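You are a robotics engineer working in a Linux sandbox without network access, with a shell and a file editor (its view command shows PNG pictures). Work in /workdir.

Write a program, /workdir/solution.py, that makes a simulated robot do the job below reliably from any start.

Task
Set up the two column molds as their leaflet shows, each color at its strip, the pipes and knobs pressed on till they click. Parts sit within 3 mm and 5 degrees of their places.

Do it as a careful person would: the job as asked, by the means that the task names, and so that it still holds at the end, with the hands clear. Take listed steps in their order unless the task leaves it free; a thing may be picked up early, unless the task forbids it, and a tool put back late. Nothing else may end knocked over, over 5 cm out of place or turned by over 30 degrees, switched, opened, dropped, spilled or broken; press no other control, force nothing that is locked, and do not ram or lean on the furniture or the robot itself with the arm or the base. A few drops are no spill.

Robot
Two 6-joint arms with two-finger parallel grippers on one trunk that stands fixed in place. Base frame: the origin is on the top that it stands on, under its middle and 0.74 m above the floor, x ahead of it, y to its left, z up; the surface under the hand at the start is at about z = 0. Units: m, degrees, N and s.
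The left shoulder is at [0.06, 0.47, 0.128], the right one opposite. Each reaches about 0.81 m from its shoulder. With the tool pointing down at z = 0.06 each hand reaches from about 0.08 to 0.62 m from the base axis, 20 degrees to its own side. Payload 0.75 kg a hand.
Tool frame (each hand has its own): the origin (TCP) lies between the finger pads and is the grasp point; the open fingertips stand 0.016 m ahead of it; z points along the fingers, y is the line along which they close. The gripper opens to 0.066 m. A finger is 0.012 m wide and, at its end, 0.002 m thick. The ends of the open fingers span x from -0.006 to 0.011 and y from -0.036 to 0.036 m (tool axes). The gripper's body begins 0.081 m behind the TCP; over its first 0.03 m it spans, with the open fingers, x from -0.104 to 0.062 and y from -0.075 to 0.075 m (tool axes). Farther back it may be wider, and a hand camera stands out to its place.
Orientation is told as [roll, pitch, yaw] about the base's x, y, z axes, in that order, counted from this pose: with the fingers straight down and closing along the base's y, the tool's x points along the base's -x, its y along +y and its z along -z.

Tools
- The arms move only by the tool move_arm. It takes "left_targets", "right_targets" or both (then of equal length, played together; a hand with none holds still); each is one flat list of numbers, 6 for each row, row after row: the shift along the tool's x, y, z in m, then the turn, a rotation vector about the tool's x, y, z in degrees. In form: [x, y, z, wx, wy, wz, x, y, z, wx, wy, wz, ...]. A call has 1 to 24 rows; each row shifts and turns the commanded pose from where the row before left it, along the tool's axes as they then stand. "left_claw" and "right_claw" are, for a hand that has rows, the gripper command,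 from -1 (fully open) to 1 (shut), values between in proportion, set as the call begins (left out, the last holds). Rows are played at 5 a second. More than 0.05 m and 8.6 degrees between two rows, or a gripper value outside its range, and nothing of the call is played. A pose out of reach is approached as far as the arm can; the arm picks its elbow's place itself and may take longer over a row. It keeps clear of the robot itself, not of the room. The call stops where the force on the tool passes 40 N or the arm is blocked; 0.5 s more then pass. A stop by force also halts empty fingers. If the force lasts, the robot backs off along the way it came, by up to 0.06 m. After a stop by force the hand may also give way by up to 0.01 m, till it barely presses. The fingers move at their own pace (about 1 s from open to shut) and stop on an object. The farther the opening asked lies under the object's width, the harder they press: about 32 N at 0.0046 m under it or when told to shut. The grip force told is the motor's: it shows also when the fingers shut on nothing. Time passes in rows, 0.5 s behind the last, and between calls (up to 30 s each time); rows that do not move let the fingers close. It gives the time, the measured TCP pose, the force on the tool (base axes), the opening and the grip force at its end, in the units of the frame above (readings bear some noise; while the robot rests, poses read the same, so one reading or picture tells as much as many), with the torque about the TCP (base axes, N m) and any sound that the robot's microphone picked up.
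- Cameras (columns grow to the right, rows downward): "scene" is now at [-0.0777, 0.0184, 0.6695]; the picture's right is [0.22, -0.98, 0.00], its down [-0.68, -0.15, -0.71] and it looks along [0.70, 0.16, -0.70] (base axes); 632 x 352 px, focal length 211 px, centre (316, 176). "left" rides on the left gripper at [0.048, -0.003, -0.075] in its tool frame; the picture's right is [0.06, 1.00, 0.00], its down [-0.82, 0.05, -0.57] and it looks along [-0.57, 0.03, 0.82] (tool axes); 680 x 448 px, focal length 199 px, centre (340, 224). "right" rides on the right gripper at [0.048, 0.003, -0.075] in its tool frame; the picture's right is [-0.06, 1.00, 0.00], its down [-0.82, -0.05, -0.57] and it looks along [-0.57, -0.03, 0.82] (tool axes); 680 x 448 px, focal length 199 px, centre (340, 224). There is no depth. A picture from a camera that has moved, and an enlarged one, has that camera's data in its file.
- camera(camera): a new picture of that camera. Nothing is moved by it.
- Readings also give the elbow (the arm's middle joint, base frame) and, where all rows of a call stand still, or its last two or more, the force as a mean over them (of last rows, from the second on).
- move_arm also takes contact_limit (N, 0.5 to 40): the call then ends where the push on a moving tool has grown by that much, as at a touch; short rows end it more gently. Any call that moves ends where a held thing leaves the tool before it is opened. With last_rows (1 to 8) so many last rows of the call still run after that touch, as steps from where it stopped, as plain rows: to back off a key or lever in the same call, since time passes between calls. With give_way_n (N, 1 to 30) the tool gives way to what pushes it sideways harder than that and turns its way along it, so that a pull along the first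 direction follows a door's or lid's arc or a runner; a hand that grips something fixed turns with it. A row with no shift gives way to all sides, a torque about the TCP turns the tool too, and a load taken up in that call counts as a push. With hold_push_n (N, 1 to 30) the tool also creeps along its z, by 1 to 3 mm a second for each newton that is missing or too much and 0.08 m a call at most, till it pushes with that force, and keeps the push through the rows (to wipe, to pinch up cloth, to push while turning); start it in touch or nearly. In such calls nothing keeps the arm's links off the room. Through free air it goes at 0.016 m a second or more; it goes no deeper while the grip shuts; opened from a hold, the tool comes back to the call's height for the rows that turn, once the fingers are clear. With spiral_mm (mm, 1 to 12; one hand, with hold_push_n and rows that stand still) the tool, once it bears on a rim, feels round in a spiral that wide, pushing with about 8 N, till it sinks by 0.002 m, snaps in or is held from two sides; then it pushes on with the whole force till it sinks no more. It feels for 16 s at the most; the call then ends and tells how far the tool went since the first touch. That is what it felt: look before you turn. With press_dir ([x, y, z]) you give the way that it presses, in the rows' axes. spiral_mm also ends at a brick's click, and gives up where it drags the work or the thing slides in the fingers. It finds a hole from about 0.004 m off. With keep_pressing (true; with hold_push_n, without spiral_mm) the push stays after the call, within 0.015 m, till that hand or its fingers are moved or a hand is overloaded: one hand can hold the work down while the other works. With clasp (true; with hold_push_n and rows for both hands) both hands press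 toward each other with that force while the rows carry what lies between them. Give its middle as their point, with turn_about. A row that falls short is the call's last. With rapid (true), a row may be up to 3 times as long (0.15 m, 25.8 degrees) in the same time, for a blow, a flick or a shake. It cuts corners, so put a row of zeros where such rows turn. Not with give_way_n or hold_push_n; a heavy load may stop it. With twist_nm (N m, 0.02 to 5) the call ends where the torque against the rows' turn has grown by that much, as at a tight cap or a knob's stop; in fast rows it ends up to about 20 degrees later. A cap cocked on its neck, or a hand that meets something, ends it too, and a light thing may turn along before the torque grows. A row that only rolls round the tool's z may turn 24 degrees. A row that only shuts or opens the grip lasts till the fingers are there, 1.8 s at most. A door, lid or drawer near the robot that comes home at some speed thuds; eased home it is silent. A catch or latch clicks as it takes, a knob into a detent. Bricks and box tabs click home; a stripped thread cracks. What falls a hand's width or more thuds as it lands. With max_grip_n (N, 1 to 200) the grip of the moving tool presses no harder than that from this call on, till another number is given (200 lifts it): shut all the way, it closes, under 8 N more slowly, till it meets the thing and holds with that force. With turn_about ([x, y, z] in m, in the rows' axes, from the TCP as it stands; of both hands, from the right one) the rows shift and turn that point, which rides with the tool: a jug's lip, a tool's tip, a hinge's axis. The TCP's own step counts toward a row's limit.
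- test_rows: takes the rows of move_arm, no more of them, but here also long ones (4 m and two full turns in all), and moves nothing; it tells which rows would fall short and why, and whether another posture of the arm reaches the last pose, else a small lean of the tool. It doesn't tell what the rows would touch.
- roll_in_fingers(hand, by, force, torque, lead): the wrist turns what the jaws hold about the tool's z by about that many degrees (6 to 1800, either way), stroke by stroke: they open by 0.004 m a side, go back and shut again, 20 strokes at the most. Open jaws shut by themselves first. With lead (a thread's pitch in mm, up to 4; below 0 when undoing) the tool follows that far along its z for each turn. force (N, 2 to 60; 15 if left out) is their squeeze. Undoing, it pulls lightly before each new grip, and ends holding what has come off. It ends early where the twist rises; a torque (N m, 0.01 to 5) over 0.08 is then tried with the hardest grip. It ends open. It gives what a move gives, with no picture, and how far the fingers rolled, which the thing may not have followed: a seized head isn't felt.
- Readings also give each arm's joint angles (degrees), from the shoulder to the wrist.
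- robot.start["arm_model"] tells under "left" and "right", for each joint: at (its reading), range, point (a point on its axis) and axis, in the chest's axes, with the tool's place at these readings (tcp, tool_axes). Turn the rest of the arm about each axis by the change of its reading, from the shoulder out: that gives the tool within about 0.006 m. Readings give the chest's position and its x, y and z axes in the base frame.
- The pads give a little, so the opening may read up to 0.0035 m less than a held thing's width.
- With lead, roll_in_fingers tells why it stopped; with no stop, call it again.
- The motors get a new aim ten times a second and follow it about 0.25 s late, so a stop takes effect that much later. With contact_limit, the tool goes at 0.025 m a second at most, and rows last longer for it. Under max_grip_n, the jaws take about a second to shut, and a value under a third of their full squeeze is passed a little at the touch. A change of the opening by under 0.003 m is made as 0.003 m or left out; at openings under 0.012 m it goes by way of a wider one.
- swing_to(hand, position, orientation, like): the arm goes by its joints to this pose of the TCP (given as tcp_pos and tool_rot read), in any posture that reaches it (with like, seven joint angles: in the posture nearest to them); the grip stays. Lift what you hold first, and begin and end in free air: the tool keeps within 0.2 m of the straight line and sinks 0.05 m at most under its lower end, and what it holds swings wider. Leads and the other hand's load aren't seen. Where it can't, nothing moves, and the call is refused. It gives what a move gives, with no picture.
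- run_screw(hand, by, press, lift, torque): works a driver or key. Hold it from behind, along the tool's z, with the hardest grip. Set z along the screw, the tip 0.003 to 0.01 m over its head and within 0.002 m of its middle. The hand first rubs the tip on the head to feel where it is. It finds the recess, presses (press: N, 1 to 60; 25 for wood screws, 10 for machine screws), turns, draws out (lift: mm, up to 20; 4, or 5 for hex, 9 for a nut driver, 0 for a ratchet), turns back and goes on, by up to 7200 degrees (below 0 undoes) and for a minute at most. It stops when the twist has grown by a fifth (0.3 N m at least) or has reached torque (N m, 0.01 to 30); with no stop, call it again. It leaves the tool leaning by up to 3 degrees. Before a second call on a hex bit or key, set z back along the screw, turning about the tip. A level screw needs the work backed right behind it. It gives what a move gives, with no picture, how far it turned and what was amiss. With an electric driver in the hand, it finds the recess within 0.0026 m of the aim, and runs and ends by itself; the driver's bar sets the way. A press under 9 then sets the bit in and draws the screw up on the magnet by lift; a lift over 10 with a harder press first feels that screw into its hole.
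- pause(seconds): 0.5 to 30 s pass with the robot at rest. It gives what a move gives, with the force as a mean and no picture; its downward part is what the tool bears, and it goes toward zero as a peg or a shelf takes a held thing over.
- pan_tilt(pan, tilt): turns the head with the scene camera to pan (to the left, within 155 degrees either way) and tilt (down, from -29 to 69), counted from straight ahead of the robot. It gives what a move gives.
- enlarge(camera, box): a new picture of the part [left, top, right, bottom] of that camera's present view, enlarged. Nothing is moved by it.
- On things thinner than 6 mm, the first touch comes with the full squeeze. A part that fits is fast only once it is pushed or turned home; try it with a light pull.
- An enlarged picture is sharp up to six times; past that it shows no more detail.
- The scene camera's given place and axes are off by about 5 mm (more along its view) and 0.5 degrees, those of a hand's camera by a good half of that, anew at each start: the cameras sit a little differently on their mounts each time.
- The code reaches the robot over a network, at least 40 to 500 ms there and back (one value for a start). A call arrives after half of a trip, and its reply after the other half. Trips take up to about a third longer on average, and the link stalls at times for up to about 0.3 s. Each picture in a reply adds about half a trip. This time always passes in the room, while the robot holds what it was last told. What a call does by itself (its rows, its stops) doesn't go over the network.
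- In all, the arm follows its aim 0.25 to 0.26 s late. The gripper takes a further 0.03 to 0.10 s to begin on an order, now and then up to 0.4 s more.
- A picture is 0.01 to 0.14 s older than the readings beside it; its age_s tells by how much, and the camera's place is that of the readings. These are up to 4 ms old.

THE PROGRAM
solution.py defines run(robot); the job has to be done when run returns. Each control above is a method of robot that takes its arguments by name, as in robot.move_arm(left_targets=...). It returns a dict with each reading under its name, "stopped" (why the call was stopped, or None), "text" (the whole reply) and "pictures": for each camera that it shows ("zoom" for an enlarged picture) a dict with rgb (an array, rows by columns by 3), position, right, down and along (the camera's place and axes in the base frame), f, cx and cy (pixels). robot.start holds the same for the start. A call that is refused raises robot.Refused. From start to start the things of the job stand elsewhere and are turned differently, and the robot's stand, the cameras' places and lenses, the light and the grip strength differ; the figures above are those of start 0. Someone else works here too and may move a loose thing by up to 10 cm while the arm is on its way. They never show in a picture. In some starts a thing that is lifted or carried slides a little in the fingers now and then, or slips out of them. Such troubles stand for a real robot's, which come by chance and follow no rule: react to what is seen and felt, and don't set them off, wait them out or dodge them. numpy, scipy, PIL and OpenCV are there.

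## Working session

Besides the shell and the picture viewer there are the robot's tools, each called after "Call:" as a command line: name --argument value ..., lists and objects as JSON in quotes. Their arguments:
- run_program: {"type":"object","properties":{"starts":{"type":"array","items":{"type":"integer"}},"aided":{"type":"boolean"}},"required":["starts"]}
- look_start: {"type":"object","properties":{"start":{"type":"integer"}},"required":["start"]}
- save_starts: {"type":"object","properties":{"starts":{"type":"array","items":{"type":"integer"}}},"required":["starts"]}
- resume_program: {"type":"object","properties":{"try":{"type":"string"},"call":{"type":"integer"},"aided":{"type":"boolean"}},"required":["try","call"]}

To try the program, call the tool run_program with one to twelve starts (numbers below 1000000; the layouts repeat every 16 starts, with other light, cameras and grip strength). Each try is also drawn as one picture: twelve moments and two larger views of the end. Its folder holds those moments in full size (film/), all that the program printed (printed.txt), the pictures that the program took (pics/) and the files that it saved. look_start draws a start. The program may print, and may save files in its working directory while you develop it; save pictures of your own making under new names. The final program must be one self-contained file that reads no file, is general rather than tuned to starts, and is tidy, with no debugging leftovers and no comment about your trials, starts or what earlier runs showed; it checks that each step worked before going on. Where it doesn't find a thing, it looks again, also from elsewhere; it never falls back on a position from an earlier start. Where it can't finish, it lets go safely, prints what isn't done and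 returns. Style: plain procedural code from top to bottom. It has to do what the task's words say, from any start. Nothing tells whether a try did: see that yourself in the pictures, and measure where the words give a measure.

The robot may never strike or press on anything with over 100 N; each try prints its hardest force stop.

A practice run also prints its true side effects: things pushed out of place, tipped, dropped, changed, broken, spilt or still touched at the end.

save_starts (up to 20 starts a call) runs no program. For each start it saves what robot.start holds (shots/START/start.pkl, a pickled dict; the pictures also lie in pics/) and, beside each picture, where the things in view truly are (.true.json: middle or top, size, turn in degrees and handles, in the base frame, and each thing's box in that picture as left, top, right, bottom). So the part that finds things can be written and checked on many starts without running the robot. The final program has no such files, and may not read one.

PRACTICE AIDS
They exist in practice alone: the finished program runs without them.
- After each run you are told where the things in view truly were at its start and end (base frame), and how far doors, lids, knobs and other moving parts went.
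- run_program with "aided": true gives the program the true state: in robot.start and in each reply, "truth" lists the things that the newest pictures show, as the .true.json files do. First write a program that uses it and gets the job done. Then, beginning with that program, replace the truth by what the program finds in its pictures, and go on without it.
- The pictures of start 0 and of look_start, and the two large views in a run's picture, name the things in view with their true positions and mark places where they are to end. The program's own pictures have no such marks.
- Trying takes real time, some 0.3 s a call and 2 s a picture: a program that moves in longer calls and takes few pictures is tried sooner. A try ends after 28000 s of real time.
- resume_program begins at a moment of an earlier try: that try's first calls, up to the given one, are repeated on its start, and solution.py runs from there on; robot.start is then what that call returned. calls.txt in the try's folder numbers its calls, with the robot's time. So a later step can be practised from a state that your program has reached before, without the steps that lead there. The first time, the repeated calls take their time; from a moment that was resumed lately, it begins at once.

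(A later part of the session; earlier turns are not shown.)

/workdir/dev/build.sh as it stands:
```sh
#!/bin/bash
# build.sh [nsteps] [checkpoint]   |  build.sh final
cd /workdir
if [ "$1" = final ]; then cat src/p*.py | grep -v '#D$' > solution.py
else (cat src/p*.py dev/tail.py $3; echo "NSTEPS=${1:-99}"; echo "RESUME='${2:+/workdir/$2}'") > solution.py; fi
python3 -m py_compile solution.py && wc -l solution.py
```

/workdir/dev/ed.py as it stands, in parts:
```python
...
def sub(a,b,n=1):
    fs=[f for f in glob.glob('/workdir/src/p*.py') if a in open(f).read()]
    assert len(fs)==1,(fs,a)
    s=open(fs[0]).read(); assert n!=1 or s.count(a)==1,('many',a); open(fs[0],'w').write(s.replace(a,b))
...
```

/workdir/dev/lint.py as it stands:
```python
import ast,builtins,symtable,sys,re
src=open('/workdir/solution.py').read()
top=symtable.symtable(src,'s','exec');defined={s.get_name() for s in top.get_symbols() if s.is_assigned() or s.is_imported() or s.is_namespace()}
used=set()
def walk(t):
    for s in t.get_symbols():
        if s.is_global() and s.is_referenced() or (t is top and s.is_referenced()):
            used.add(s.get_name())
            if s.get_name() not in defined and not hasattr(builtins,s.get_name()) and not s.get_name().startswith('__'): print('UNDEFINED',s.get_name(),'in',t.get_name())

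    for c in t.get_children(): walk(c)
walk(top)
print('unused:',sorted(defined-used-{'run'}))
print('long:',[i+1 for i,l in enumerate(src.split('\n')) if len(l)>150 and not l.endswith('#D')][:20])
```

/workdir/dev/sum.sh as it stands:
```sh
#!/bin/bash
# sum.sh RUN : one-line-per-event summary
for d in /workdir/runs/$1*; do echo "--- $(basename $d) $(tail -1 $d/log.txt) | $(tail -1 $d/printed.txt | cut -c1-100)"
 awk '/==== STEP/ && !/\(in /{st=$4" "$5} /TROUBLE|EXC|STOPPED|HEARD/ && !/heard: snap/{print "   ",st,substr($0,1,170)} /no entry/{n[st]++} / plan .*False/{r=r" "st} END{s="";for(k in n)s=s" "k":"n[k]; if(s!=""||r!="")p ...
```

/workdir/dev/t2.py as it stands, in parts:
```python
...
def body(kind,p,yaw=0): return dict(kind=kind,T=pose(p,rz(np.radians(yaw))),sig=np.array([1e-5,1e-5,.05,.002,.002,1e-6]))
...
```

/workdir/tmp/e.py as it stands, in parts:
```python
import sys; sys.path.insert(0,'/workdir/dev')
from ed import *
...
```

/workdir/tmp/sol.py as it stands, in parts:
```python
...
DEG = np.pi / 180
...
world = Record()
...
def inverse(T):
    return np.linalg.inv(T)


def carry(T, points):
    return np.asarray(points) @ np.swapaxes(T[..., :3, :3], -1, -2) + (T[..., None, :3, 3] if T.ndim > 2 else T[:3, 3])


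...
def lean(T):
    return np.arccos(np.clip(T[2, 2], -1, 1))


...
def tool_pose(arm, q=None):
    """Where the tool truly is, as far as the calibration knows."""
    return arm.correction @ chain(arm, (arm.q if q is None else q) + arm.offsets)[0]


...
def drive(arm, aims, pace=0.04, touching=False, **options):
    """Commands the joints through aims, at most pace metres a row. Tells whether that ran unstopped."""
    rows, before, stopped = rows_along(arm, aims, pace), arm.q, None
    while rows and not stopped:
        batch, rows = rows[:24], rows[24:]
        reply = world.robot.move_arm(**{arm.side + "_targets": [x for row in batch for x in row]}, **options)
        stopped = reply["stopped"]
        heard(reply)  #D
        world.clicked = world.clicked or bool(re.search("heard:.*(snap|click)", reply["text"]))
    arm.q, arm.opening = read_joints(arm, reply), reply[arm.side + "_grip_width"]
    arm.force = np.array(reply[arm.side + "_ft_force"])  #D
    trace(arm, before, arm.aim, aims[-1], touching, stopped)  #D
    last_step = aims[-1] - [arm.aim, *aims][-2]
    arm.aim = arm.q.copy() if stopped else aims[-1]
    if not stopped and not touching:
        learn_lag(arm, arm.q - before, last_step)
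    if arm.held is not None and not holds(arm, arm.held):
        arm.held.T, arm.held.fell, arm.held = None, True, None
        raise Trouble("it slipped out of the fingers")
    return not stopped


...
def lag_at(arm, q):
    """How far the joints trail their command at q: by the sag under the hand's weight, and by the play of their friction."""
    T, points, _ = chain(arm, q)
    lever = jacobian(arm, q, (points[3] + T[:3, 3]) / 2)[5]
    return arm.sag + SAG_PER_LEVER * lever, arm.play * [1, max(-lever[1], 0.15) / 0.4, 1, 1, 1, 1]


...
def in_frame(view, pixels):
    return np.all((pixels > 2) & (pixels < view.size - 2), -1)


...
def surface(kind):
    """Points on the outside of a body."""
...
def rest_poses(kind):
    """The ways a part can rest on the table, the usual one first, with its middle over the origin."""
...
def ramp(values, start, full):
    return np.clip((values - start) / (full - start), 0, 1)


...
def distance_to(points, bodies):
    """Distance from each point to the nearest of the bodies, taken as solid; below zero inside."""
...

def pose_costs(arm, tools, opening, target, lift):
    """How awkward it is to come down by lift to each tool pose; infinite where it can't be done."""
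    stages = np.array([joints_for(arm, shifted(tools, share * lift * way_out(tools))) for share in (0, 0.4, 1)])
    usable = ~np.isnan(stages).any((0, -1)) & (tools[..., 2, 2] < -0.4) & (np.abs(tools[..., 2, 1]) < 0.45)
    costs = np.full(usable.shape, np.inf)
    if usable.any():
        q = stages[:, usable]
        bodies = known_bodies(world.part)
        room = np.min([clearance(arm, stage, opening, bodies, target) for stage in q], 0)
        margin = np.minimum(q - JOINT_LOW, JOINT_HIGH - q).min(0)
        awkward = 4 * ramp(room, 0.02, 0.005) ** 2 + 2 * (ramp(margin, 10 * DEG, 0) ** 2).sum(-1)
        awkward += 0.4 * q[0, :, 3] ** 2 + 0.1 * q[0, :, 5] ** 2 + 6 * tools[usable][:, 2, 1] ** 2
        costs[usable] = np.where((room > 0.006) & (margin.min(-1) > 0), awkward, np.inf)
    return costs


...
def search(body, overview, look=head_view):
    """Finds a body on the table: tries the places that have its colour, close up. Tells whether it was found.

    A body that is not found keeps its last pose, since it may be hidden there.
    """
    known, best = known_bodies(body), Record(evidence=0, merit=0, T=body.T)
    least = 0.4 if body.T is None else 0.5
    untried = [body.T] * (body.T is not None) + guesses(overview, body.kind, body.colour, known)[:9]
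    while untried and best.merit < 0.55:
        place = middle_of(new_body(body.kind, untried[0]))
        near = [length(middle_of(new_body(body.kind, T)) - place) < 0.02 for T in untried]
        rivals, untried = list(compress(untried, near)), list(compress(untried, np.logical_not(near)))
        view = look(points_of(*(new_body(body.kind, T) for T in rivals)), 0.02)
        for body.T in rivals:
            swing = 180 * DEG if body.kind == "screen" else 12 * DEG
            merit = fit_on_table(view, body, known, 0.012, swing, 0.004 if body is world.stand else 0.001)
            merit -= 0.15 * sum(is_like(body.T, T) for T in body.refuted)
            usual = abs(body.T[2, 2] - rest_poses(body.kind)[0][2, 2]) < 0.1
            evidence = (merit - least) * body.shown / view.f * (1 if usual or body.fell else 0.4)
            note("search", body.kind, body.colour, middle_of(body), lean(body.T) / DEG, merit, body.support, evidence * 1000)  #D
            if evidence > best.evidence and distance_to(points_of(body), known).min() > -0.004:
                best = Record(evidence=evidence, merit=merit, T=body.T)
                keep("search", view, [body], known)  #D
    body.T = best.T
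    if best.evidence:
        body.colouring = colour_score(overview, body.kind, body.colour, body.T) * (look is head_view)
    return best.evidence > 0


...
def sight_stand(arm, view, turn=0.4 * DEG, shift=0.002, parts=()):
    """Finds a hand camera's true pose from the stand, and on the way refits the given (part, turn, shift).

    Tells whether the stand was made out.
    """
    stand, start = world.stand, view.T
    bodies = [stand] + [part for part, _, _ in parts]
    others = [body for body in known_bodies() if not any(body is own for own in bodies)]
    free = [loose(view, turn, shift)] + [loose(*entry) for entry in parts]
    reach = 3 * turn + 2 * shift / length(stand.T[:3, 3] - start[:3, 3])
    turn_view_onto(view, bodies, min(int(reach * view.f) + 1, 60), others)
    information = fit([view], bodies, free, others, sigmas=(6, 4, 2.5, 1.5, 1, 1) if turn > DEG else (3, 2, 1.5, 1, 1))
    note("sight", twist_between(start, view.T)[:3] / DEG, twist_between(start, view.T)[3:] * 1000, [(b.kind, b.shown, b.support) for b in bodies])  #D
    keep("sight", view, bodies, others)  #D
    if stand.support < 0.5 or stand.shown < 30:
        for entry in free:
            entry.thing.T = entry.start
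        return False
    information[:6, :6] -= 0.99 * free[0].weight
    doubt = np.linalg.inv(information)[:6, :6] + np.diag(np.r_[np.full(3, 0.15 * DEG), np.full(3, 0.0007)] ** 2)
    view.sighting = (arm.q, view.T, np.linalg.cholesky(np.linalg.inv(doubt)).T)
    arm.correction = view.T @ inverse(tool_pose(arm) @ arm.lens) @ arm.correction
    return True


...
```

```bash
cd /workdir && ls runs | tail -8; python3 - <<'E'
import json
import numpy as np
for l in open('/workdir/runs/019_start4/drive.jsonl'):
    d=json.loads(l)
    if 80<=d['call']<=104 or 295<=d['call']<=312:
        print(d['call'],d['by'],d['side'],d['stopped'],d['held'],'aim-q',np.round(np.array(d['aim'])-d['q'],2),'q',np.round(d['q'],1),'sag',np.round(d['sag'],2), round(d['opening'],4))
E
sed -n '/^8[5-9] /p;/^9[0-9] /p' runs/019_start4/log.txt | cut -c1-200; sed -n '/^29[5-9] /p;/^30[0-9] /p' runs/019_start4/log.txt | cut -c1-200
```

```text
018_start7
018_start8
019_start0
019_start2
019_start3
019_start4
019_start6
019_start8
81 glide left False None aim-q [ 0.1  -0.72  0.67  0.19 -0.67  0.28] q [  34.8   37.9   65.7   -1.1   79.  -114.1] sag [-0.11 -0.19  0.38  0.25 -0.33 -0.11] 0.066
83 steer left False None aim-q [-0.41 -0.65  0.41  0.3  -0.34 -0.02] q [  34.8   38.2   65.8   -1.4   78.7 -113.8] sag [-0.11 -0.16  0.46  0.2  -0.35 -0.07] 0.066
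84 glide left False None aim-q [-0.15 -0.82  0.83  0.29 -0.76 -0.33] q [  34.8   39.4   67.6   -1.4   75.8 -113.6] sag [-0.14 -0.12  0.46  0.26 -0.35 -0.07] 0.066
86 steer left False None aim-q [-0.11 -0.57  0.27  0.1  -0.19 -0.54] q [  34.7   39.7   68.    -1.2   75.3 -113.6] sag [-0.14 -0.15  0.57  0.26 -0.4  -0.07] 0.066
87 set_grip left False None aim-q [-0.15 -0.66  0.17  0.28 -0.27 -0.34] q [  34.8   39.8   68.1   -1.3   75.4 -113.8] sag [-0.14 -0.09  0.57  0.19 -0.4  -0.14] 0.0554
88 glide left True cup aim-q [-0.12 -3.07 -3.    0.11  3.33 -0.09] q [  34.8   37.6   64.6   -1.3   81.2 -113.8] sag [-0.14 -0.09  0.57  0.19 -0.4  -0.14] 0.032
89 glide left False None aim-q [-0.16 -1.29 -0.55  0.08  0.25 -0.06] q [  34.8   35.1   56.2   -1.2   91.2 -113.9] sag [-0.14 -0.09  0.57  0.19 -0.4  -0.14] 0.0
90 travel left False None aim-q [ 0.98 -0.21 -0.16 -1.16  0.12  0.99] q [ -1.3 -15.8  85.7   1.4  89.2  -0.9] sag [-0.14  0.18  0.5   0.18 -0.32 -0.14] 0.0
95 set_grip left False None aim-q [ 1.   -0.11 -0.28 -0.92  0.09  0.61] q [ -1.4 -15.9  85.8   1.2  89.3  -0.5] sag [ 0.06  0.33  0.37 -0.12 -0.09  0.03] 0.0653
96 travel left False None aim-q [ 0.04  0.32 -0.09  0.04 -0.37 -0.31] q [  34.7   36.    61.9   -1.4   84.  -120.4] sag [ 0.06  0.33  0.37 -0.12 -0.09  0.03] 0.0653
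98 glide left False None aim-q [ 0.1   0.5   0.47  0.05 -0.44  0.17] q [  34.9   38.    64.8   -1.3   79.5 -116.7] sag [ 0.03  0.47  0.43 -0.05 -0.1   0.02] 0.0653
100 steer left False None aim-q [-0.22  0.77 -0.11  0.04  0.25 -0.34] q [  34.9   38.2   65.3   -1.3   78.7 -116.7] sag [ 0.01  0.68  0.44 -0.03 -0.13 -0.01] 0.0653
101 steer left False None aim-q [-0.23  0.58 -0.16  0.01 -0.18 -0.35] q [  34.9   38.4   65.4   -1.3   78.7 -116.8] sag [-0.02  0.89  0.28 -0.03  0.06 -0.02] 0.0653
102 steer left False None aim-q [-0.11  0.45 -0.36 -0.1  -0.24 -0.14] q [  34.7   38.6   65.3   -1.1   78.7 -117. ] sag [-0.04  0.97  0.28 -0.03  0.04 -0.04] 0.0653
103 glide left False None aim-q [ 0.2   0.44  0.41 -0.22 -0.45  0.41] q [  34.8   39.9   66.7   -1.2   76.4 -117. ] sag [-0.02  0.98  0.3  -0.06  0.02  0.01] 0.0653
295 steer right False None aim-q [ 0.14 -0.6  -0.01 -0.24 -0.26 -0.04] q [ 45.8  57.5  37.2  21.8  64.2 140.8] sag [-0.2  -0.02  0.16 -0.11 -0.12 -0.07] 0.0376
296 glide right False None aim-q [ 0.14 -0.69  0.41  0.3  -0.81 -0.24] q [ 46.1  57.7  40.4  22.2  61.3 139.6] sag [-0.16  0.    0.16 -0.12 -0.1   0.02] 0.0376
298 steer right False None aim-q [ 0.02 -0.77 -0.29  0.34 -0.63 -0.45] q [ 46.3  58.3  39.9  21.6  61.1 139.8] sag [-0.13 -0.01  0.2  -0.11 -0.25  0.  ] 0.0376
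299 set_grip right False None aim-q [ 0.03 -0.82 -0.25  0.25 -0.23 -0.45] q [ 46.3  58.4  39.9  21.7  60.7 139.8] sag [-0.15 -0.04  0.33  0.05 -0.29 -0.2 ] 0.0215
300 glide right False bar aim-q [-0.09 -1.08  0.11 -0.09 -0.49  0.18] q [ 45.4  59.7  26.   19.9  72.5 144.4] sag [-0.15 -0.04  0.33  0.05 -0.29 -0.2 ] 0.0221
302 travel right True bar aim-q [  28.22  -33.45   52.73  -34.39   13.12 -161.31] q [ 45.4  59.7  26.2  19.3  72.2 143.4] sag [-0.07 -0.16  0.47  0.03 -0.36 -0.16] 0.0
303 travel right False None aim-q [ 1.69 -0.01 -0.56 -1.86  0.42  0.89] q [ -2.  -16.4  86.    1.7  89.3  -1.2] sag [-0.07 -0.16  0.47  0.03 -0.36 -0.16] 0.0
85 look cup [0.023 -0.041 -0.108] [-0.236 0.041 0.310] 0.99 231
85   steer [-0.320 -0.471 -0.337] [-0.217 0.003] 5.62
86   steer [0.018 -0.298 -0.446] [-0.152 0.221] 0.82
87 gripped 0.055 [-0.071 0.223 0.445] [0.06 -0.36 0.81]
88 STOPPED stopped in row 7 (left hand): the held thing left the tool; the commanded pose is now the measured one
88 TROUBLE it slipped out of the fingers
89   glide [0.63 0.73 0.11] [0.2 0.6 -6.5]
90   travel 1 [1.0 0.9 -0.0] [1.4 -2.8 -1.5]
93 follow [-0.000 0.000 0.000 0.000 0.000 0.000] 0.99
94 search cup grey [0.476 0.171 0.012] 0.020 0.93 0.93 66.24
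94 search cup grey [0.476 0.171 0.012] 179.99 0.92 0.92 47.87
94 plan cup pink left 0.00 2.26 True
96   travel 1 [0.4 0.9 0.1] [-0.8 1.6 -8.2]
97 look cup [0.0 -0.0 3.2] [0.2 -3.6 0.7] 0.81 265
98   glide [0.326 0.539 -0.053] [-0.2 0.7 -6.7]
99 look cup [0.047 -0.014 0.083] [0.2 0.7 1.4] 0.98 250
99   steer [-0.349 -0.508 0.030] [1.1 0.6] 11.32
295   steer [0.029 -0.281 -0.045] [-1.2 0.9] 3.17
296   glide [0.205 -0.206 -0.103] [0.1 1.1 -0.3]
297 look bar [-0.229 -0.105 0.067] [-0.434 0.229 -0.036] 0.92 314
297   steer [0.32 -0.64 -0.03] [-0.4 2.1] 5.32
298   steer [0.414 -0.013 -0.078] [-1.0 0.3] 1.50
299 gripped 0.021 [0.098 0.304 0.107] [-0.8 -1.1 1.4]
300   glide [-0.048 0.046 -0.022] [-2.5 1.6 0.2]
301 in hand bar [0.1 13.2 -1.5] [-4.7 -0.2 2.7] (0.362 0.538) 286 0.022
302 STOPPED stopped in row 1 (right hand): the held thing left the tool; the commanded pose is now the measured one
302 TROUBLE it slipped out of the fingers
303   travel 2 [-1.1 1.1 0.2] [4.5 5.0 -2.5]
306 follow [-0.000 0.000 -0.000 0.000 0.000 -0.000] 0.97
307 search bar tan [0.441 0.047 0.007] 0.011 0.434 0.508 6.38
307 search bar tan [0.445 0.050 0.008] 180.00 0.483 0.545 12.88
307 search bar tan [0.443 0.050 0.011] 90.03 0.697 0.78 56.41
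307 TROUBLE it can't be reached
```

```bash
cd /workdir && cat dev/ed.py && cat > /tmp/e1.py <<'E'
import sys; sys.path.insert(0,'/workdir/dev')
from ed import *
sub("arm.aim = arm.q.copy() if stopped else aims[-1]", "arm.aim = arm.q + lag_at(arm, arm.q)[0] if stopped else aims[-1]")
sub("usual = abs(body.T[2, 2] - rest_poses(body.kind)[0][2, 2]) < 0.1", "usual = body.kind == \"pipe\" or body.fell or lean(body.T) < 10 * DEG")
sub("(1 if usual or body.fell else 0.4)", "(1 if usual else 0.4)")
sub("""        costs[usable] = np.where(""", """        if distance_to(target.T[:3, 3] * [1, 1, 0], [world.stand]) < 0.001:
            awkward += 20 * ramp(share_of_stand_in_view(arm, q[-1]), 0.7, 0.1) ** 2
        costs[usable] = np.where(""")
sub("""def pose_costs(""", '''def share_of_stand_in_view(arm, q):
    camera = world.cameras[arm.side]
    seen = carry(inverse(tool_pose(arm, q) @ arm.lens) @ world.stand.T, surface("stand"))
    return in_frame(camera, camera.centre + camera.f * seen[..., :2] / np.maximum(seen[..., 2:], 1e-4)).mean(-1)


def pose_costs(''')
sub("""    if stand.support < 0.5 or stand.shown < 30:
""", """    if stand.support < 0.5 or sum(body.shown * body.support for body in bodies) < 30 or stand.shown < 15:
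""")
E
python3 /tmp/e1.py && python3 dev/lint.py; dev/build.sh
```

```text
import glob
def sub(a,b,n=1):
    fs=[f for f in glob.glob('/workdir/src/p*.py') if a in open(f).read()]
    assert len(fs)==1,(fs,a)
    s=open(fs[0]).read(); assert n!=1 or s.count(a)==1,('many',a); open(fs[0],'w').write(s.replace(a,b))
def func(name,new):
    """replace top-level function"""
    import re
    for f in glob.glob('/workdir/src/p*.py'):
        s=open(f).read();m=re.search(r'^def %s\(.*?(?=^\n\n(?:def |@|# -)|\Z)'%name,s,re.S|re.M)
        if m:
            new=new.strip('\n')+'\n' if new.strip() else ''
            a,b=m.span()
            if not new: a-=2
            open(f,'w').write(s[:a]+new+s[b:]);return
    raise Exception(name)
UNDEFINED experiment in run
unused: ['_copy']
long: [1673, 1686, 1688, 1692]
1737 solution.py
```

Call:
run_program --starts '[5,9,10,11,12,13,14,15]' --aided true

```text
start 5: the program ran to its end; ended at 545 s after 417 calls; force stops 0; side effects: none; picture: runs/020_start5/film.png
truly, at the start (base frame, m): pipe end cup middle [0.335, 0.248, 0.012], turned -157.0 degrees; pink flower screen middle [0.266, 0.149, 0.071], turned -15.0 degrees; pipe end cup middle [0.26, -0.125, 0.012], turned -130.0 degrees; blue star screen middle [0.125, 0.113, 0.071], turned 162.0 degrees; wooden guide bar middle [0.471, 0.107, 0.008], turned 71.0 degrees; clear mold pipe middle [0.46, 0.33, 0.025], turned 178.0 degrees; pink pull knob middle [0.266, 0.068, 0.01], turned -2.0 degrees; clear mold pipe middle [0.377, -0.08, 0.025], turned -8.0 degrees; blue pull knob middle [0.199, -0.034, 0.01], turned 166.0 degrees; column mold stand middle [0.365, 0.1, 0.011], turned -90.0 degrees; heart block middle [0.375, -0.2, 0.014], turned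 -93.0 degrees; letter n block middle [0.305, -0.2, 0.014], turned -94.0 degrees; letter o block middle [0.375, -0.255, 0.014], turned -87.0 degrees; letter p block middle [0.305, -0.255, 0.014], turned -85.0 degrees; column mold leaflet middle [0.629, 0.1, 0.133], turned -90.0 degrees; red clamp nut middle [0.27, -0.35, 0.007], turned 0.0 degrees
truly, at the end (base frame, m): pipe end cup middle [0.365, 0.053, 0.024], turned -169.0 degrees; pink flower screen middle [0.366, 0.145, 0.089], turned 1.0 degrees; pipe end cup middle [0.366, 0.146, 0.024], turned 46.0 degrees; blue star screen middle [0.365, 0.052, 0.089], turned -179.0 degrees; wooden guide bar middle [0.366, 0.099, 0.121], turned 89.0 degrees; clear mold pipe middle [0.366, 0.146, 0.068], turned 23.0 degrees; pink pull knob middle [0.366, 0.145, 0.158], turned 115.0 degrees; clear mold pipe middle [0.365, 0.053, 0.068], turned -131.0 degrees; blue pull knob middle [0.365, 0.052, 0.158], turned -84.0 degrees; embosser bed middle [0.365, -0.39, 0.022], turned -90.0 degrees; red clamp nut middle [0.27, -0.43, 0.007], turned 0.0 degrees; clamp frame middle [0.47, -0.39, 0.005], turned -90.0 degrees; embosser leaflet middle [0.629, -0.39, 0.133], turned -90.0 degrees; red clamp nut middle [0.27, -0.35, 0.007], turned 0.0 degrees; letter o block middle [0.375, -0.255, 0.014], turned -87.0 degrees; letter p block middle [0.305, -0.255, 0.014], turned -85.0 degrees
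Both molds are set up.

start 9: the program ran to its end; ended at 476 s after 365 calls; force stops 0; side effects: none; picture: runs/020_start9/film.png
truly, at the start (base frame, m): pipe end cup middle [0.233, 0.265, 0.012], turned 163.0 degrees; pink flower screen middle [0.202, 0.082, 0.071], turned 5.0 degrees; pipe end cup middle [0.209, -0.029, 0.012], turned 48.0 degrees; blue star screen middle [0.271, -0.124, 0.071], turned -146.0 degrees; wooden guide bar middle [0.417, 0.105, 0.008], turned -70.0 degrees; clear mold pipe middle [0.384, 0.266, 0.025], turned 17.0 degrees; pink pull knob middle [0.235, 0.173, 0.01], turned 92.0 degrees; clear mold pipe middle [0.397, -0.06, 0.025], turned 31.0 degrees; blue pull knob middle [0.115, -0.031, 0.01], turned 178.0 degrees; column mold stand middle [0.315, 0.1, 0.011], turned -90.0 degrees; heart block middle [0.325, -0.2, 0.014], turned -93.0 degrees; letter n block middle [0.255, -0.2, 0.014], turned -94.0 degrees; letter o block middle [0.325, -0.255, 0.014], turned -87.0 degrees; column mold leaflet middle [0.579, 0.1, 0.133], turned -90.0 degrees; letter p block middle [0.255, -0.255, 0.014], turned -85.0 degrees; red clamp nut middle [0.22, -0.35, 0.007], turned 0.0 degrees
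truly, at the end (base frame, m): pipe end cup middle [0.316, 0.146, 0.024], turned 148.0 degrees; pink flower screen middle [0.316, 0.146, 0.089], turned 19.0 degrees; pipe end cup middle [0.315, 0.055, 0.024], turned 62.0 degrees; blue star screen middle [0.315, 0.055, 0.089], turned -124.0 degrees; wooden guide bar middle [0.316, 0.1, 0.121], turned -90.0 degrees; clear mold pipe middle [0.316, 0.146, 0.068], turned 33.0 degrees; pink pull knob middle [0.316, 0.146, 0.158], turned -170.0 degrees; clear mold pipe middle [0.315, 0.055, 0.068], turned -124.0 degrees; blue pull knob middle [0.315, 0.055, 0.158], turned -138.0 degrees; embosser leaflet middle [0.579, -0.39, 0.133], turned -90.0 degrees; embosser bed middle [0.315, -0.39, 0.022], turned -90.0 degrees; clamp frame middle [0.42, -0.39, 0.005], turned -90.0 degrees; red clamp nut middle [0.22, -0.43, 0.007], turned 0.0 degrees; red clamp nut middle [0.22, -0.35, 0.007], turned 0.0 degrees; letter o block middle [0.325, -0.255, 0.014], turned -87.0 degrees; letter p block middle [0.255, -0.255, 0.014], turned -85.0 degrees
Trouble: it can't be reached
Both molds are set up.

start 10: the program ran to its end; ended at 679 s after 476 calls; force stops 0; side effects: none; picture: runs/020_start10/film.png
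truly, at the start (base frame, m): pipe end cup middle [0.144, 0.187, 0.012], turned -7.0 degrees; pink flower screen middle [0.344, 0.246, 0.071], turned 22.0 degrees; pipe end cup middle [0.111, -0.055, 0.012], turned -112.0 degrees; blue star screen middle [0.299, -0.053, 0.071], turned 68.0 degrees; wooden guide bar middle [0.49, 0.095, 0.008], turned -96.0 degrees; clear mold pipe middle [0.457, 0.331, 0.025], turned -140.0 degrees; pink pull knob middle [0.266, 0.123, 0.01], turned 58.0 degrees; clear mold pipe middle [0.455, -0.124, 0.025], turned -159.0 degrees; blue pull knob middle [0.233, -0.017, 0.01], turned -69.0 degrees; heart block middle [0.375, -0.2, 0.014], turned -93.0 degrees; letter n block middle [0.305, -0.2, 0.014], turned -94.0 degrees; letter o block middle [0.375, -0.255, 0.014], turned -87.0 degrees; letter p block middle [0.305, -0.255, 0.014], turned -85.0 degrees; column mold stand middle [0.365, 0.1, 0.011], turned -90.0 degrees; red clamp nut middle [0.27, -0.35, 0.007], turned 0.0 degrees; column mold leaflet middle [0.629, 0.1, 0.133], turned -90.0 degrees
truly, at the end (base frame, m): pipe end cup middle [0.366, 0.054, 0.024], turned 5.0 degrees; pink flower screen middle [0.367, 0.145, 0.089], turned 8.0 degrees; pipe end cup middle [0.366, 0.145, 0.024], turned -90.0 degrees; blue star screen middle [0.366, 0.054, 0.089], turned 101.0 degrees; wooden guide bar middle [0.366, 0.1, 0.121], turned -90.0 degrees; clear mold pipe middle [0.366, 0.145, 0.068], turned 44.0 degrees; pink pull knob middle [0.367, 0.145, 0.158], turned 151.0 degrees; clear mold pipe middle [0.366, 0.054, 0.068], turned 103.0 degrees; blue pull knob middle [0.366, 0.054, 0.158], turned 13.0 degrees; embosser bed middle [0.365, -0.39, 0.022], turned -90.0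 degrees; clamp frame middle [0.47, -0.39, 0.005], turned -90.0 degrees; red clamp nut middle [0.27, -0.43, 0.007], turned 0.0 degrees; embosser leaflet middle [0.629, -0.39, 0.133], turned -90.0 degrees; red clamp nut middle [0.27, -0.35, 0.007], turned 0.0 degrees; letter o block middle [0.375, -0.255, 0.014], turned -87.0 degrees; letter p block middle [0.305, -0.255, 0.014], turned -85.0 degrees
Trouble: it was not where it had been seen
Trouble: it slipped out of the fingers
Trouble: it was not where it had been seen
Trouble: it was not where it had been seen
Both molds are set up.

start 11: the program ran to its end; ended at 334 s after 285 calls; force stops 0; side effects: none; picture: runs/020_start11/film.png
truly, at the start (base frame, m): pipe end cup middle [0.42, 0.271, 0.012], turned -66.0 degrees; pink flower screen middle [0.232, 0.253, 0.071], turned -67.0 degrees; pipe end cup middle [0.294, -0.076, 0.012], turned 158.0 degrees; blue star screen middle [0.182, -0.017, 0.071], turned 44.0 degrees; wooden guide bar middle [0.467, 0.074, 0.008], turned -73.0 degrees; clear mold pipe middle [0.525, 0.372, 0.025], turned 148.0 degrees; pink pull knob middle [0.267, 0.099, 0.01], turned -85.0 degrees; clear mold pipe middle [0.442, -0.076, 0.025], turned 160.0 degrees; blue pull knob middle [0.223, 0.129, 0.01], turned 130.0 degrees; heart block middle [0.375, -0.2, 0.014], turned -93.0 degrees; letter n block middle [0.305, -0.2, 0.014], turned -94.0 degrees; column mold stand middle [0.365, 0.1, 0.011], turned -90.0 degrees; letter o block middle [0.375, -0.255, 0.014], turned -87.0 degrees; letter p block middle [0.305, -0.255, 0.014], turned -85.0 degrees; column mold leaflet middle [0.63, 0.079, 0.133], turned -89.0 degrees; red clamp nut middle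 [0.27, -0.35, 0.007], turned 0.0 degrees
truly, at the end (base frame, m): pipe end cup middle [0.365, 0.054, 0.048], turned -97.0 degrees; pink flower screen middle [0.232, 0.253, 0.071], turned -67.0 degrees; pipe end cup middle [0.365, 0.055, 0.024], turned -161.0 degrees; blue star screen middle [0.182, -0.017, 0.071], turned 44.0 degrees; wooden guide bar middle [0.467, 0.074, 0.008], turned -73.0 degrees; clear mold pipe middle [0.525, 0.372, 0.025], turned 148.0 degrees; pink pull knob middle [0.267, 0.099, 0.01], turned -85.0 degrees; clear mold pipe middle [0.442, -0.076, 0.025], turned 160.0 degrees; blue pull knob middle [0.223, 0.129, 0.01], turned 130.0 degrees; embosser bed middle [0.365, -0.39, 0.022], turned -90.0 degrees; clamp frame middle [0.47, -0.39, 0.005], turned -90.0 degrees; embosser leaflet middle [0.629, -0.39, 0.133], turned -90.0 degrees; red clamp nut middle [0.27, -0.43, 0.007], turned 0.0 degrees; red clamp nut middle [0.27, -0.35, 0.007], turned 0.0 degrees; letter o block middle [0.375, -0.255, 0.014], turned -87.0 degrees; letter p block middle [0.305, -0.255, 0.014], turned -85.0 degrees
Trouble: it doesn't sit in its place
Trouble: it doesn't sit in its place
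Trouble: it was not where it had been seen
Trouble: it doesn't sit in its place
Trouble: it can't be reached
Trouble: it can't be reached
Trouble: it can't be reached
Trouble: it was not where it had been seen
Trouble: it can't be reached
Trouble: it can't be reached
Not done: blue cup, pink cup, blue pipe, pink pipe, blue screen, pink screen, bar, blue knob, pink knob

start 12: the program ran to its end; ended at 619 s after 391 calls; force stops 0; side effects: none; picture: runs/020_start12/film.png
truly, at the start (base frame, m): pipe end cup middle [0.098, 0.219, 0.012], turned 127.0 degrees; pink flower screen middle [0.216, 0.313, 0.071], turned 48.0 degrees; pipe end cup middle [0.134, -0.087, 0.012], turned -50.0 degrees; blue star screen middle [0.205, 0.084, 0.071], turned -115.0 degrees; wooden guide bar middle [0.419, 0.075, 0.008], turned 78.0 degrees; clear mold pipe middle [0.407, 0.287, 0.025], turned -114.0 degrees; pink pull knob middle [0.215, 0.142, 0.01], turned -62.0 degrees; clear mold pipe middle [0.358, -0.122, 0.025], turned -34.0 degrees; blue pull knob middle [0.262, -0.056, 0.01], turned 107.0 degrees; column mold stand middle [0.315, 0.1, 0.011], turned -90.0 degrees; heart block middle [0.325, -0.2, 0.014], turned -93.0 degrees; letter n block middle [0.255, -0.2, 0.014], turned -94.0 degrees; column mold leaflet middle [0.579, 0.1, 0.133], turned -90.0 degrees; letter o block middle [0.325, -0.255, 0.014], turned -87.0 degrees; letter p block middle [0.255, -0.255, 0.014], turned -85.0 degrees; red clamp nut middle [0.22, -0.35, 0.007], turned 0.0 degrees
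truly, at the end (base frame, m): pipe end cup middle [0.316, 0.145, 0.024], turned 160.0 degrees; pink flower screen middle [0.316, 0.145, 0.089], turned 18.0 degrees; pipe end cup middle [0.315, 0.053, 0.024], turned -70.0 degrees; blue star screen middle [0.315, 0.053, 0.089], turned -112.0 degrees; wooden guide bar middle [0.316, 0.099, 0.121], turned -90.0 degrees; clear mold pipe middle [0.315, 0.053, 0.068], turned -135.0 degrees; pink pull knob middle [0.316, 0.145, 0.158], turned 37.0 degrees; clear mold pipe middle [0.316, 0.145, 0.068], turned 48.0 degrees; blue pull knob middle [0.315, 0.053, 0.158], turned 123.0 degrees; embosser leaflet middle [0.579, -0.39, 0.133], turned -90.0 degrees; embosser bed middle [0.315, -0.39, 0.022], turned -90.0 degrees; clamp frame middle [0.42, -0.39, 0.005], turned -90.0 degrees; red clamp nut middle [0.22, -0.43, 0.007], turned 0.0 degrees; red clamp nut middle [0.22, -0.35, 0.007], turned 0.0 degrees; letter o block middle [0.325, -0.255, 0.014], turned -87.0 degrees; letter p block middle [0.255, -0.255, 0.014], turned -85.0 degrees
Trouble: it was not where it had been seen
Both molds are set up.

start 13: the program ran to its end; ended at 520 s after 393 calls; force stops 0; side effects: none; picture: runs/020_start13/film.png
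truly, at the start (base frame, m): pipe end cup middle [0.257, 0.162, 0.012], turned -64.0 degrees; pink flower screen middle [0.379, 0.251, 0.071], turned -53.0 degrees; pipe end cup middle [0.165, 0.017, 0.012], turned -118.0 degrees; blue star screen middle [0.476, 0.187, 0.071], turned -145.0 degrees; wooden guide bar middle [0.325, 0.375, 0.008], turned 170.0 degrees; clear mold pipe middle [0.456, 0.338, 0.025], turned 90.0 degrees; pink pull knob middle [0.148, 0.172, 0.01], turned -39.0 degrees; clear mold pipe middle [0.411, -0.04, 0.025], turned 9.0 degrees; blue pull knob middle [0.28, -0.042, 0.01], turned 88.0 degrees; embosser bed middle [0.365, -0.39, 0.022], turned -90.0 degrees; clamp frame middle [0.47, -0.39, 0.005], turned -90.0 degrees; red clamp nut middle [0.27, -0.43, 0.007], turned 0.0 degrees; red clamp nut middle [0.27, -0.35, 0.007], turned 0.0 degrees; embosser leaflet middle [0.629, -0.39, 0.133], turned -90.0 degrees; letter o block middle [0.375, -0.255, 0.014], turned -87.0 degrees; letter p block middle [0.305, -0.255, 0.014], turned -85.0 degrees
truly, at the end (base frame, m): pipe end cup middle [0.365, 0.054, 0.024], turned -49.0 degrees; pink flower screen middle [0.366, 0.145, 0.089], turned -66.0 degrees; pipe end cup middle [0.366, 0.146, 0.024], turned -87.0 degrees; blue star screen middle [0.365, 0.054, 0.089], turned -145.0 degrees; wooden guide bar middle [0.366, 0.099, 0.121], turned 90.0 degrees; clear mold pipe middle [0.366, 0.146, 0.068], turned 180.0 degrees; pink pull knob middle [0.366, 0.145, 0.158], turned -16.0 degrees; clear mold pipe middle [0.365, 0.054, 0.068], turned -128.0 degrees; blue pull knob middle [0.365, 0.054, 0.158], turned 79.0 degrees; embosser bed middle [0.365, -0.39, 0.022], turned -90.0 degrees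; red clamp nut middle [0.27, -0.43, 0.007], turned 0.0 degrees; embosser leaflet middle [0.629, -0.39, 0.133], turned -90.0 degrees; clamp frame middle [0.47, -0.39, 0.005], turned -90.0 degrees; red clamp nut middle [0.27, -0.35, 0.007], turned 0.0 degrees; letter o block middle [0.375, -0.255, 0.014], turned -87.0 degrees; letter p block middle [0.305, -0.255, 0.014], turned -85.0 degrees
Trouble: it slipped out of the fingers
Both molds are set up.

start 14: the program ran to its end; ended at 470 s after 343 calls; force stops 0; side effects: none; picture: runs/020_start14/film.png
truly, at the start (base frame, m): pipe end cup middle [0.117, 0.227, 0.012], turned 127.0 degrees; pink flower screen middle [0.273, 0.132, 0.071], turned -112.0 degrees; pipe end cup middle [0.46, -0.132, 0.012], turned -115.0 degrees; blue star screen middle [0.263, 0.012, 0.071], turned 125.0 degrees; wooden guide bar middle [0.446, 0.003, 0.008], turned 99.0 degrees; clear mold pipe middle [0.45, 0.301, 0.025], turned -59.0 degrees; pink pull knob middle [0.154, 0.096, 0.01], turned 51.0 degrees; clear mold pipe middle [0.367, -0.032, 0.025], turned -91.0 degrees; blue pull knob middle [0.215, 0.229, 0.01], turned -8.0 degrees; letter n block middle [0.305, -0.15, 0.014], turned -94.0 degrees; heart block middle [0.375, -0.15, 0.014], turned -93.0 degrees; column mold stand middle [0.365, 0.15, 0.011], turned -90.0 degrees; letter p block middle [0.305, -0.205, 0.014], turned -85.0 degrees; letter o block middle [0.375, -0.205, 0.014], turned -87.0 degrees; red clamp nut middle [0.27, -0.3, 0.007], turned 0.0 degrees; embosser bed middle [0.365, -0.34, 0.022], turned -90.0 degrees
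truly, at the end (base frame, m): pipe end cup middle [0.366, 0.196, 0.024], turned 155.0 degrees; pink flower screen middle [0.366, 0.196, 0.089], turned -95.0 degrees; pipe end cup middle [0.366, 0.104, 0.024], turned 67.0 degrees; blue star screen middle [0.366, 0.103, 0.089], turned 144.0 degrees; wooden guide bar middle [0.366, 0.15, 0.121], turned 90.0 degrees; clear mold pipe middle [0.366, 0.196, 0.068], turned 46.0 degrees; pink pull knob middle [0.366, 0.196, 0.158], turned 78.0 degrees; clear mold pipe middle [0.366, 0.104, 0.068], turned 31.0 degrees; blue pull knob middle [0.366, 0.103, 0.158], turned 1.0 degrees; embosser bed middle [0.365, -0.34, 0.022], turned -90.0 degrees; red clamp nut middle [0.27, -0.38, 0.007], turned 0.0 degrees; clamp frame middle [0.47, -0.34, 0.005], turned -90.0 degrees; embosser leaflet middle [0.629, -0.34, 0.133], turned -90.0 degrees; red clamp nut middle [0.27, -0.3, 0.007], turned 0.0 degrees; letter o block middle [0.375, -0.205, 0.014], turned -87.0 degrees; letter p block middle [0.305, -0.205, 0.014], turned -85.0 degrees
Both molds are set up.

start 15: the program ran to its end; ended at 769 s after 495 calls; force stops 0; side effects: none; picture: runs/020_start15/film.png
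truly, at the start (base frame, m): pipe end cup middle [0.183, 0.178, 0.012], turned -68.0 degrees; pink flower screen middle [0.453, 0.369, 0.071], turned 54.0 degrees; pipe end cup middle [0.194, 0.087, 0.012], turned -92.0 degrees; blue star screen middle [0.262, 0.066, 0.071], turned -83.0 degrees; wooden guide bar middle [0.25, 0.346, 0.008], turned 157.0 degrees; clear mold pipe middle [0.43, 0.262, 0.025], turned 27.0 degrees; pink pull knob middle [0.291, 0.159, 0.01], turned -93.0 degrees; clear mold pipe middle [0.418, -0.142, 0.025], turned 172.0 degrees; blue pull knob middle [0.229, -0.031, 0.01], turned -176.0 degrees; embosser bed middle [0.365, -0.39, 0.022], turned -90.0 degrees; clamp frame middle [0.47, -0.39, 0.005], turned -90.0 degrees; red clamp nut middle [0.27, -0.43, 0.007], turned 0.0 degrees; red clamp nut middle [0.27, -0.35, 0.007], turned 0.0 degrees; embosser leaflet middle [0.629, -0.39, 0.133], turned -90.0 degrees; letter o block middle [0.375, -0.255, 0.014], turned -87.0 degrees; letter p block middle [0.305, -0.255, 0.014], turned -85.0 degrees
truly, at the end (base frame, m): pipe end cup middle [0.365, 0.145, 0.024], turned -38.0 degrees; pink flower screen middle [0.366, 0.145, 0.089], turned 24.0 degrees; pipe end cup middle [0.365, 0.054, 0.024], turned 15.0 degrees; blue star screen middle [0.366, 0.055, 0.089], turned -63.0 degrees; wooden guide bar middle [0.365, 0.1, 0.121], turned 90.0 degrees; clear mold pipe middle [0.365, 0.054, 0.068], turned 44.0 degrees; pink pull knob middle [0.366, 0.145, 0.158], turned -50.0 degrees; clear mold pipe middle [0.365, 0.145, 0.068], turned -16.0 degrees; blue pull knob middle [0.366, 0.055, 0.158], turned -163.0 degrees; embosser bed middle [0.365, -0.39, 0.022], turned -90.0 degrees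; red clamp nut middle [0.27, -0.43, 0.007], turned 0.0 degrees; clamp frame middle [0.47, -0.39, 0.005], turned -90.0 degrees; embosser leaflet middle [0.629, -0.39, 0.133], turned -90.0 degrees; red clamp nut middle [0.27, -0.35, 0.007], turned 0.0 degrees; letter o block middle [0.375, -0.255, 0.014], turned -87.0 degrees; letter p block middle [0.305, -0.255, 0.014], turned -85.0 degrees
Trouble: it was not where it had been seen
Trouble: it was not where it had been seen
Trouble: it was not where it had been seen
Trouble: it was not where it had been seen
Both molds are set up.
```

```bash
cd /workdir; dev/sum.sh 020; grep -n "placed\|TROUBLE\|plan\|entry\|lowered" runs/020_start11/log.txt | cut -c1-170 | head -24
```

```text
--- 020_start10 476 END clock 678.50 real 580 | Both molds are set up.
    (pipe blue) 120 TROUBLE it was not where it had been seen
    (pipe blue) 168 STOPPED stopped in row 5 (left hand): the held thing left the tool; the commanded pose is now the measured one
    (pipe blue) 168 HEARD heard: thud
    (pipe blue) 168 TROUBLE it slipped out of the fingers
    (pipe blue) 182 TROUBLE it was not where it had been seen
    (knob blue) 399 TROUBLE it was not where it had been seen
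    misses (knob blue):1 relays (pipe blue) (pipe blue) (bar None)
--- 020_start11 285 END clock 327.40 real 408 | Not done: blue cup, pink cup, blue pipe, pink pipe, blue screen, pink screen, bar, blue knob, pink k
    (cup blue) 80 TROUBLE it doesn't sit in its place
    (cup blue) 120 TROUBLE it doesn't sit in its place
    (cup blue) 135 TROUBLE it was not where it had been seen
    (cup blue) 177 TROUBLE it doesn't sit in its place
    (cup blue) 195 TROUBLE it can't be reached
    (cup blue) 211 TROUBLE it can't be reached
    (cup blue) 227 TROUBLE it can't be reached
    (cup blue) 263 TROUBLE it was not where it had been seen
    (cup blue) 274 TROUBLE it can't be reached
    (cup blue) 285 TROUBLE it can't be reached
    misses (cup blue):1 relays
--- 020_start12 391 END clock 618.60 real 526 | Both molds are set up.
    (cup blue) 41 TROUBLE it was not where it had been seen
    misses (cup pink):1 (cup blue):1 relays
--- 020_start13 393 END clock 519.70 real 484 | Both molds are set up.
    (cup pink) 79 STOPPED stopped in row 8 (left hand): the held thing left the tool; the commanded pose is now the measured one
    (cup pink) 79 TROUBLE it slipped out of the fingers
    misses (knob blue):1 relays (pipe blue)
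--- 020_start14 343 END clock 469.90 real 423 | Both molds are set up.
--- 020_start15 495 END clock 769.20 real 633 | Both molds are set up.
    (pipe blue) 102 TROUBLE it was not where it had been seen
    (pipe pink) 177 TROUBLE it was not where it had been seen
    (pipe pink) 195 TROUBLE it was not where it had been seen
    (pipe pink) 217 TROUBLE it was not where it had been seen
    misses (knob blue):2 relays (pipe blue) (pipe pink)
--- 020_start5 417 END clock 544.60 real 493 | Both molds are set up.
    misses (knob blue):1 (cup blue):4 relays (pipe pink)
--- 020_start9 365 END clock 475.50 real 457 | Both molds are set up.
    (screen blue) 169 TROUBLE it can't be reached
    misses (screen blue):1 relays
27:20 plan cup blue left -7.50 3.28 True
75:59 entry cup 0 [-9.6 -9.9 -0.1] [0.9 -1.5 -4.5] [-5.4 6.0 3.0]
76:59 no entry cup 0 [0.9 -1.5 -4.5] [-5.4 6.0 3.0]
92:74 entry cup 1 [-5.6 -4.4 0.3] [-0.2 -0.1 -3.9] [-3.0 3.8 0.0]
93:76 lowered [0.1 0.2 2.5] [-2.9 3.6 8.0]
96:80 placed cup blue [-0.417 0.227 0.039] 0.002 0.538
97:80 TROUBLE it doesn't sit in its place
112:92 plan cup blue left 0.00 2.08 True
139:114 entry cup 0 [0.098 0.093 0.136] [-0.0 0.1 -2.6] [-0.9 1.4 0.4]
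140:116 lowered [-0.7 0.9 1.2] [-5.5 6.4 6.0]
143:120 placed cup blue [0.250 0.020 0.042] 0.002 0.532
144:120 TROUBLE it doesn't sit in its place
159:132 plan cup blue left 0.00 2.35 True
162:135 TROUBLE it was not where it had been seen
175:146 plan cup blue left 0.00 1.82 True
206:172 entry cup 0 [-2.6 -1.3 -0.4] [4.1 -5.2 -11.2] [-2.5 2.6 11.2]
207:173 lowered [3.5 -4.8 -1.9] [5.4 -8.3 1.9]
210:177 placed cup blue [-0.568 -0.581 0.007] 0.001 0.492
211:177 TROUBLE it doesn't sit in its place
235:195 TROUBLE it can't be reached
257:211 TROUBLE it can't be reached
279:227 TROUBLE it can't be reached
299:242 plan cup blue right 15.00 5.49 True
323:263 TROUBLE it was not where it had been seen
```

```bash
cd /workdir/dev && cat show.py | head -50; ls ../runs/020_start11/v | tr '\n' ' ' | cut -c1-1200; sed -n '60,112p' ../runs/020_start11/log.txt | cut -c1-170
```

```text
# show.py run cols scale call [call ...]  -> tmp/m.png ; suffix r = raw
from tools import *
def lv(s,f):
    d=pickle.load(open(f,'rb'));R=s.Record
    v=s.new_view(dict(rgb=cv2.imdecode(d['jpg'],1),f=d['f'],cx=d['centre'][0],cy=d['centre'][1]),d['T'])
    bodies=[R(**b) for b in d['bodies']];s.world.parts=[R(**b) for b in d['parts']];s.world.stand=R(**d['stand'])
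    v.riders=[(R(**b),T) for b,T in d['riders']]
    if d['tag']=='hand': v.riders=v.riders[:1]
    return v,bodies,[R(**b) for b in d['others']],d
if __name__=='__main__':
    s=load();run=glob.glob(f'/workdir/runs/{sys.argv[1]}*')[0];ims=[]
    for c in sys.argv[4:]:
        fs=sorted(glob.glob(f"{run}/v/{int(c.rstrip('rc')):04d}_*.pkl"));im=None
        for f in fs:
            v,b,o,d=lv(s,f)
            if im is not None: v.rgb=im[:,:,::-1]
            im=draw(s,v,[] if c.endswith('r') else b,o)
        if im is not None: cv2.putText(im,c,(4,16),0,0.6,(0,255,255),1);ims.append(im)
    mont(ims,int(sys.argv[2]),'/workdir/tmp/m.png',float(sys.argv[3]))
0007_search.pkl 0009_search.pkl 0010_search.pkl 0013_search.pkl 0014_search.pkl 0015_search.pkl 0016_search.pkl 0017_search.pkl 0018_search.pkl 0019_search.pkl 0020_overview.pkl 0020_search.pkl 0022_sight.pkl 0023_sight.pkl 0025_sight.pkl 0026_sight.pkl 0028_sight.pkl 0029_sight.pkl 0031_sight.pkl 0034_sight.pkl 0036_sight.pkl 0039_look.pkl 0041_look.pkl 0044_look.pkl 0050_hand.pkl 0052_hand.pkl 0052_sight.pkl 0054_hand.pkl 0054_sight.pkl 0059_hand.pkl 0061_hand.pkl 0061_sight.pkl 0074_hand.pkl 0080_sight.pkl 0092_overview.pkl 0095_look.pkl 0097_look.pkl 0100_look.pkl 0104_hand.pkl 0106_hand.pkl 0106_sight.pkl 0108_hand.pkl 0108_sight.pkl 0114_hand.pkl 0120_sight.pkl 0132_overview.pkl 0135_look.pkl 0146_overview.pkl 0149_look.pkl 0151_look.pkl 0154_look.pkl 0158_hand.pkl 0160_hand.pkl 0160_sight.pkl 0162_hand.pkl 0162_sight.pkl 0172_hand.pkl 0177_sight.pkl 0191_search.pkl 0195_overview.pkl 0208_search.pkl 0211_overview.pkl 0227_overview.pkl 0235_search.pkl 0240_search.pkl 0242_overview.pkl 0244_sight.pkl 0245_sight.pkl 0248_sight.pkl 0249_sight.pkl 0252_sight.pkl 0253_sight.pkl 0255_sight.pkl 0257_sight.pkl 0260_sight.pkl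 0263_look.pkl 0274_overview.pkl 0278_search.pkl 0280_search.
47   steer [-1.0 -0.4 0.1] [0.46 -0.62] -1.99
48 gripped 0.055 [0.2 -1.2 -0.2] [-1.9 0.0 -1.8]
49   glide [-0.259 -0.091 -0.102] [-0.2 -0.1 2.7]
50 in hand cup [-0.255 0.231 0.118] [1.1 0.2 0.3] (0.95 0.90) 218 0.055
51   travel 2 [-0.195 0.055 -0.034] [-0.7 -2.3 2.9]
52 sight [-0.008 -0.118 -0.074] [-0.383 -0.585 -0.443] ((stand 188 0.94))
52 in hand cup [-0.05 0.66 0.02] [0.481 0.043 -0.411] (0.95 0.90) 218 0.055
53   glide [-0.249 -0.204 -0.075] [0.9 -1.3 -0.2]
53 ==== STEP (in cupblue) clock 61.40 real 65
54 sight [-0.057 -0.032 0.011] [-0.077 -0.111 -0.028] ((stand 190 0.94))
54 in hand cup [0.034 -0.082 -0.019] [-0.039 -0.024 0.057] (0.94 0.89) 216 0.055
54   steer [-1.0 -0.8 -0.1] [2.2 -2.7] 10.14
55   steer [-0.65 -0.52 0.07] [1.5 -1.1] 5.11
56   steer [-0.153 -0.259 0.119] [-0.127 0.433] 4.99
59 in hand cup [-0.3 -14.8 -0.1] [-2.6 0.1 -0.9] (0.523 0.87) 178 0.055
59 entry cup 0 [-9.6 -9.9 -0.1] [0.9 -1.5 -4.5] [-5.4 6.0 3.0]
59 no entry cup 0 [0.9 -1.5 -4.5] [-5.4 6.0 3.0]
61 sight [-0.113 -0.059 -0.054] [-0.07 0.66 -0.16] ((stand 202 0.96))
61 in hand cup [0.037 -0.559 0.025] [-0.351 0.042 0.388] (0.90 0.86) 218 0.055
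61   steer [10.4 10.8 0.0] [-3.2 2.6] 6.93
62   steer [9.5 9.4 0.0] [-0.81 0.42] 5.08
63   steer [9.1 8.4 0.0] [0.115 -0.047] 5.13
64   steer [8.6 7.9 0.0] [-0.187 0.198] 4.01
65   steer [8.1 7.4 0.0] [-0.32 0.83] 5.39
66   steer [7.6 6.8 0.0] [0.397 0.089] 5.69
67   steer [7.2 6.2 0.1] [0.250 -0.453] 5.82
68   steer [7.1 5.8 0.1] [-0.3 -1.1] 6.34
69   steer [6.6 5.5 -0.2] [-0.218 -0.578] 6.61
70   steer [6.2 5.1 -0.2] [-0.01 -0.65] 6.69
71   steer [6.3 5.0 -0.2] [0.524 0.308] 5.52
72   steer [5.9 4.5 -0.3] [0.014 0.053] 5.43
74 in hand cup [-0.086 -0.182 -0.051] [-0.059 -0.053 -0.302] (0.90 0.85) 195 0.055
74 entry cup 1 [-5.6 -4.4 0.3] [-0.2 -0.1 -3.9] [-3.0 3.8 0.0]
76 lowered [0.1 0.2 2.5] [-2.9 3.6 8.0]
79   glide [-0.504 -0.276 0.237] [1.2 0.9 2.4]
80 sight [0.252 0.234 0.107] [0.6 -1.0 0.3] ((stand 357 0.98) (cup 182 0.538))
80 placed cup blue [-0.417 0.227 0.039] 0.002 0.538
80 TROUBLE it doesn't sit in its place
81   glide [0.080 0.091 0.054] [1.4 0.4 -1.0]
82   travel 1 [-0.284 0.019 0.016] [-0.9 1.2 -0.6]
85 follow [-0.000 0.000 0.000 0.000 -0.000 -0.000] 0.97
85 lost cup grey 0.92 inf
86 search cup grey [0.365 0.057 0.026] 1.71 0.99 0.99 57.08
87 search cup grey [0.466 -0.325 0.012] 0.001 0.392 0.462 -12.59
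87 search cup grey [0.460 -0.330 0.012] 179.99 0.383 0.469 -4.06
88 search cup grey [0.465 -0.365 0.012] 0.007 0.296 0.418 -23.42
88 search cup grey [0.466 -0.367 0.012] 179.99 0.359 0.512 -4.76
89 search cup grey [0.452 -0.331 0.028] 90.00 0.490 0.508 -0.367
90 search cup grey [0.450 -0.340 0.012] 0.005 0.297 0.474 -23.96
90 search cup grey [0.449 -0.340 0.012] 180.00 0.310 0.453 -6.58
91 search cup grey [0.466 -0.372 0.028] 90.01 0.336 0.441 -5.56
92 search cup grey [0.434 -0.367 0.028] 90.00 0.206 0.508 -10.32
92 plan cup blue left 0.00 2.08 True
```

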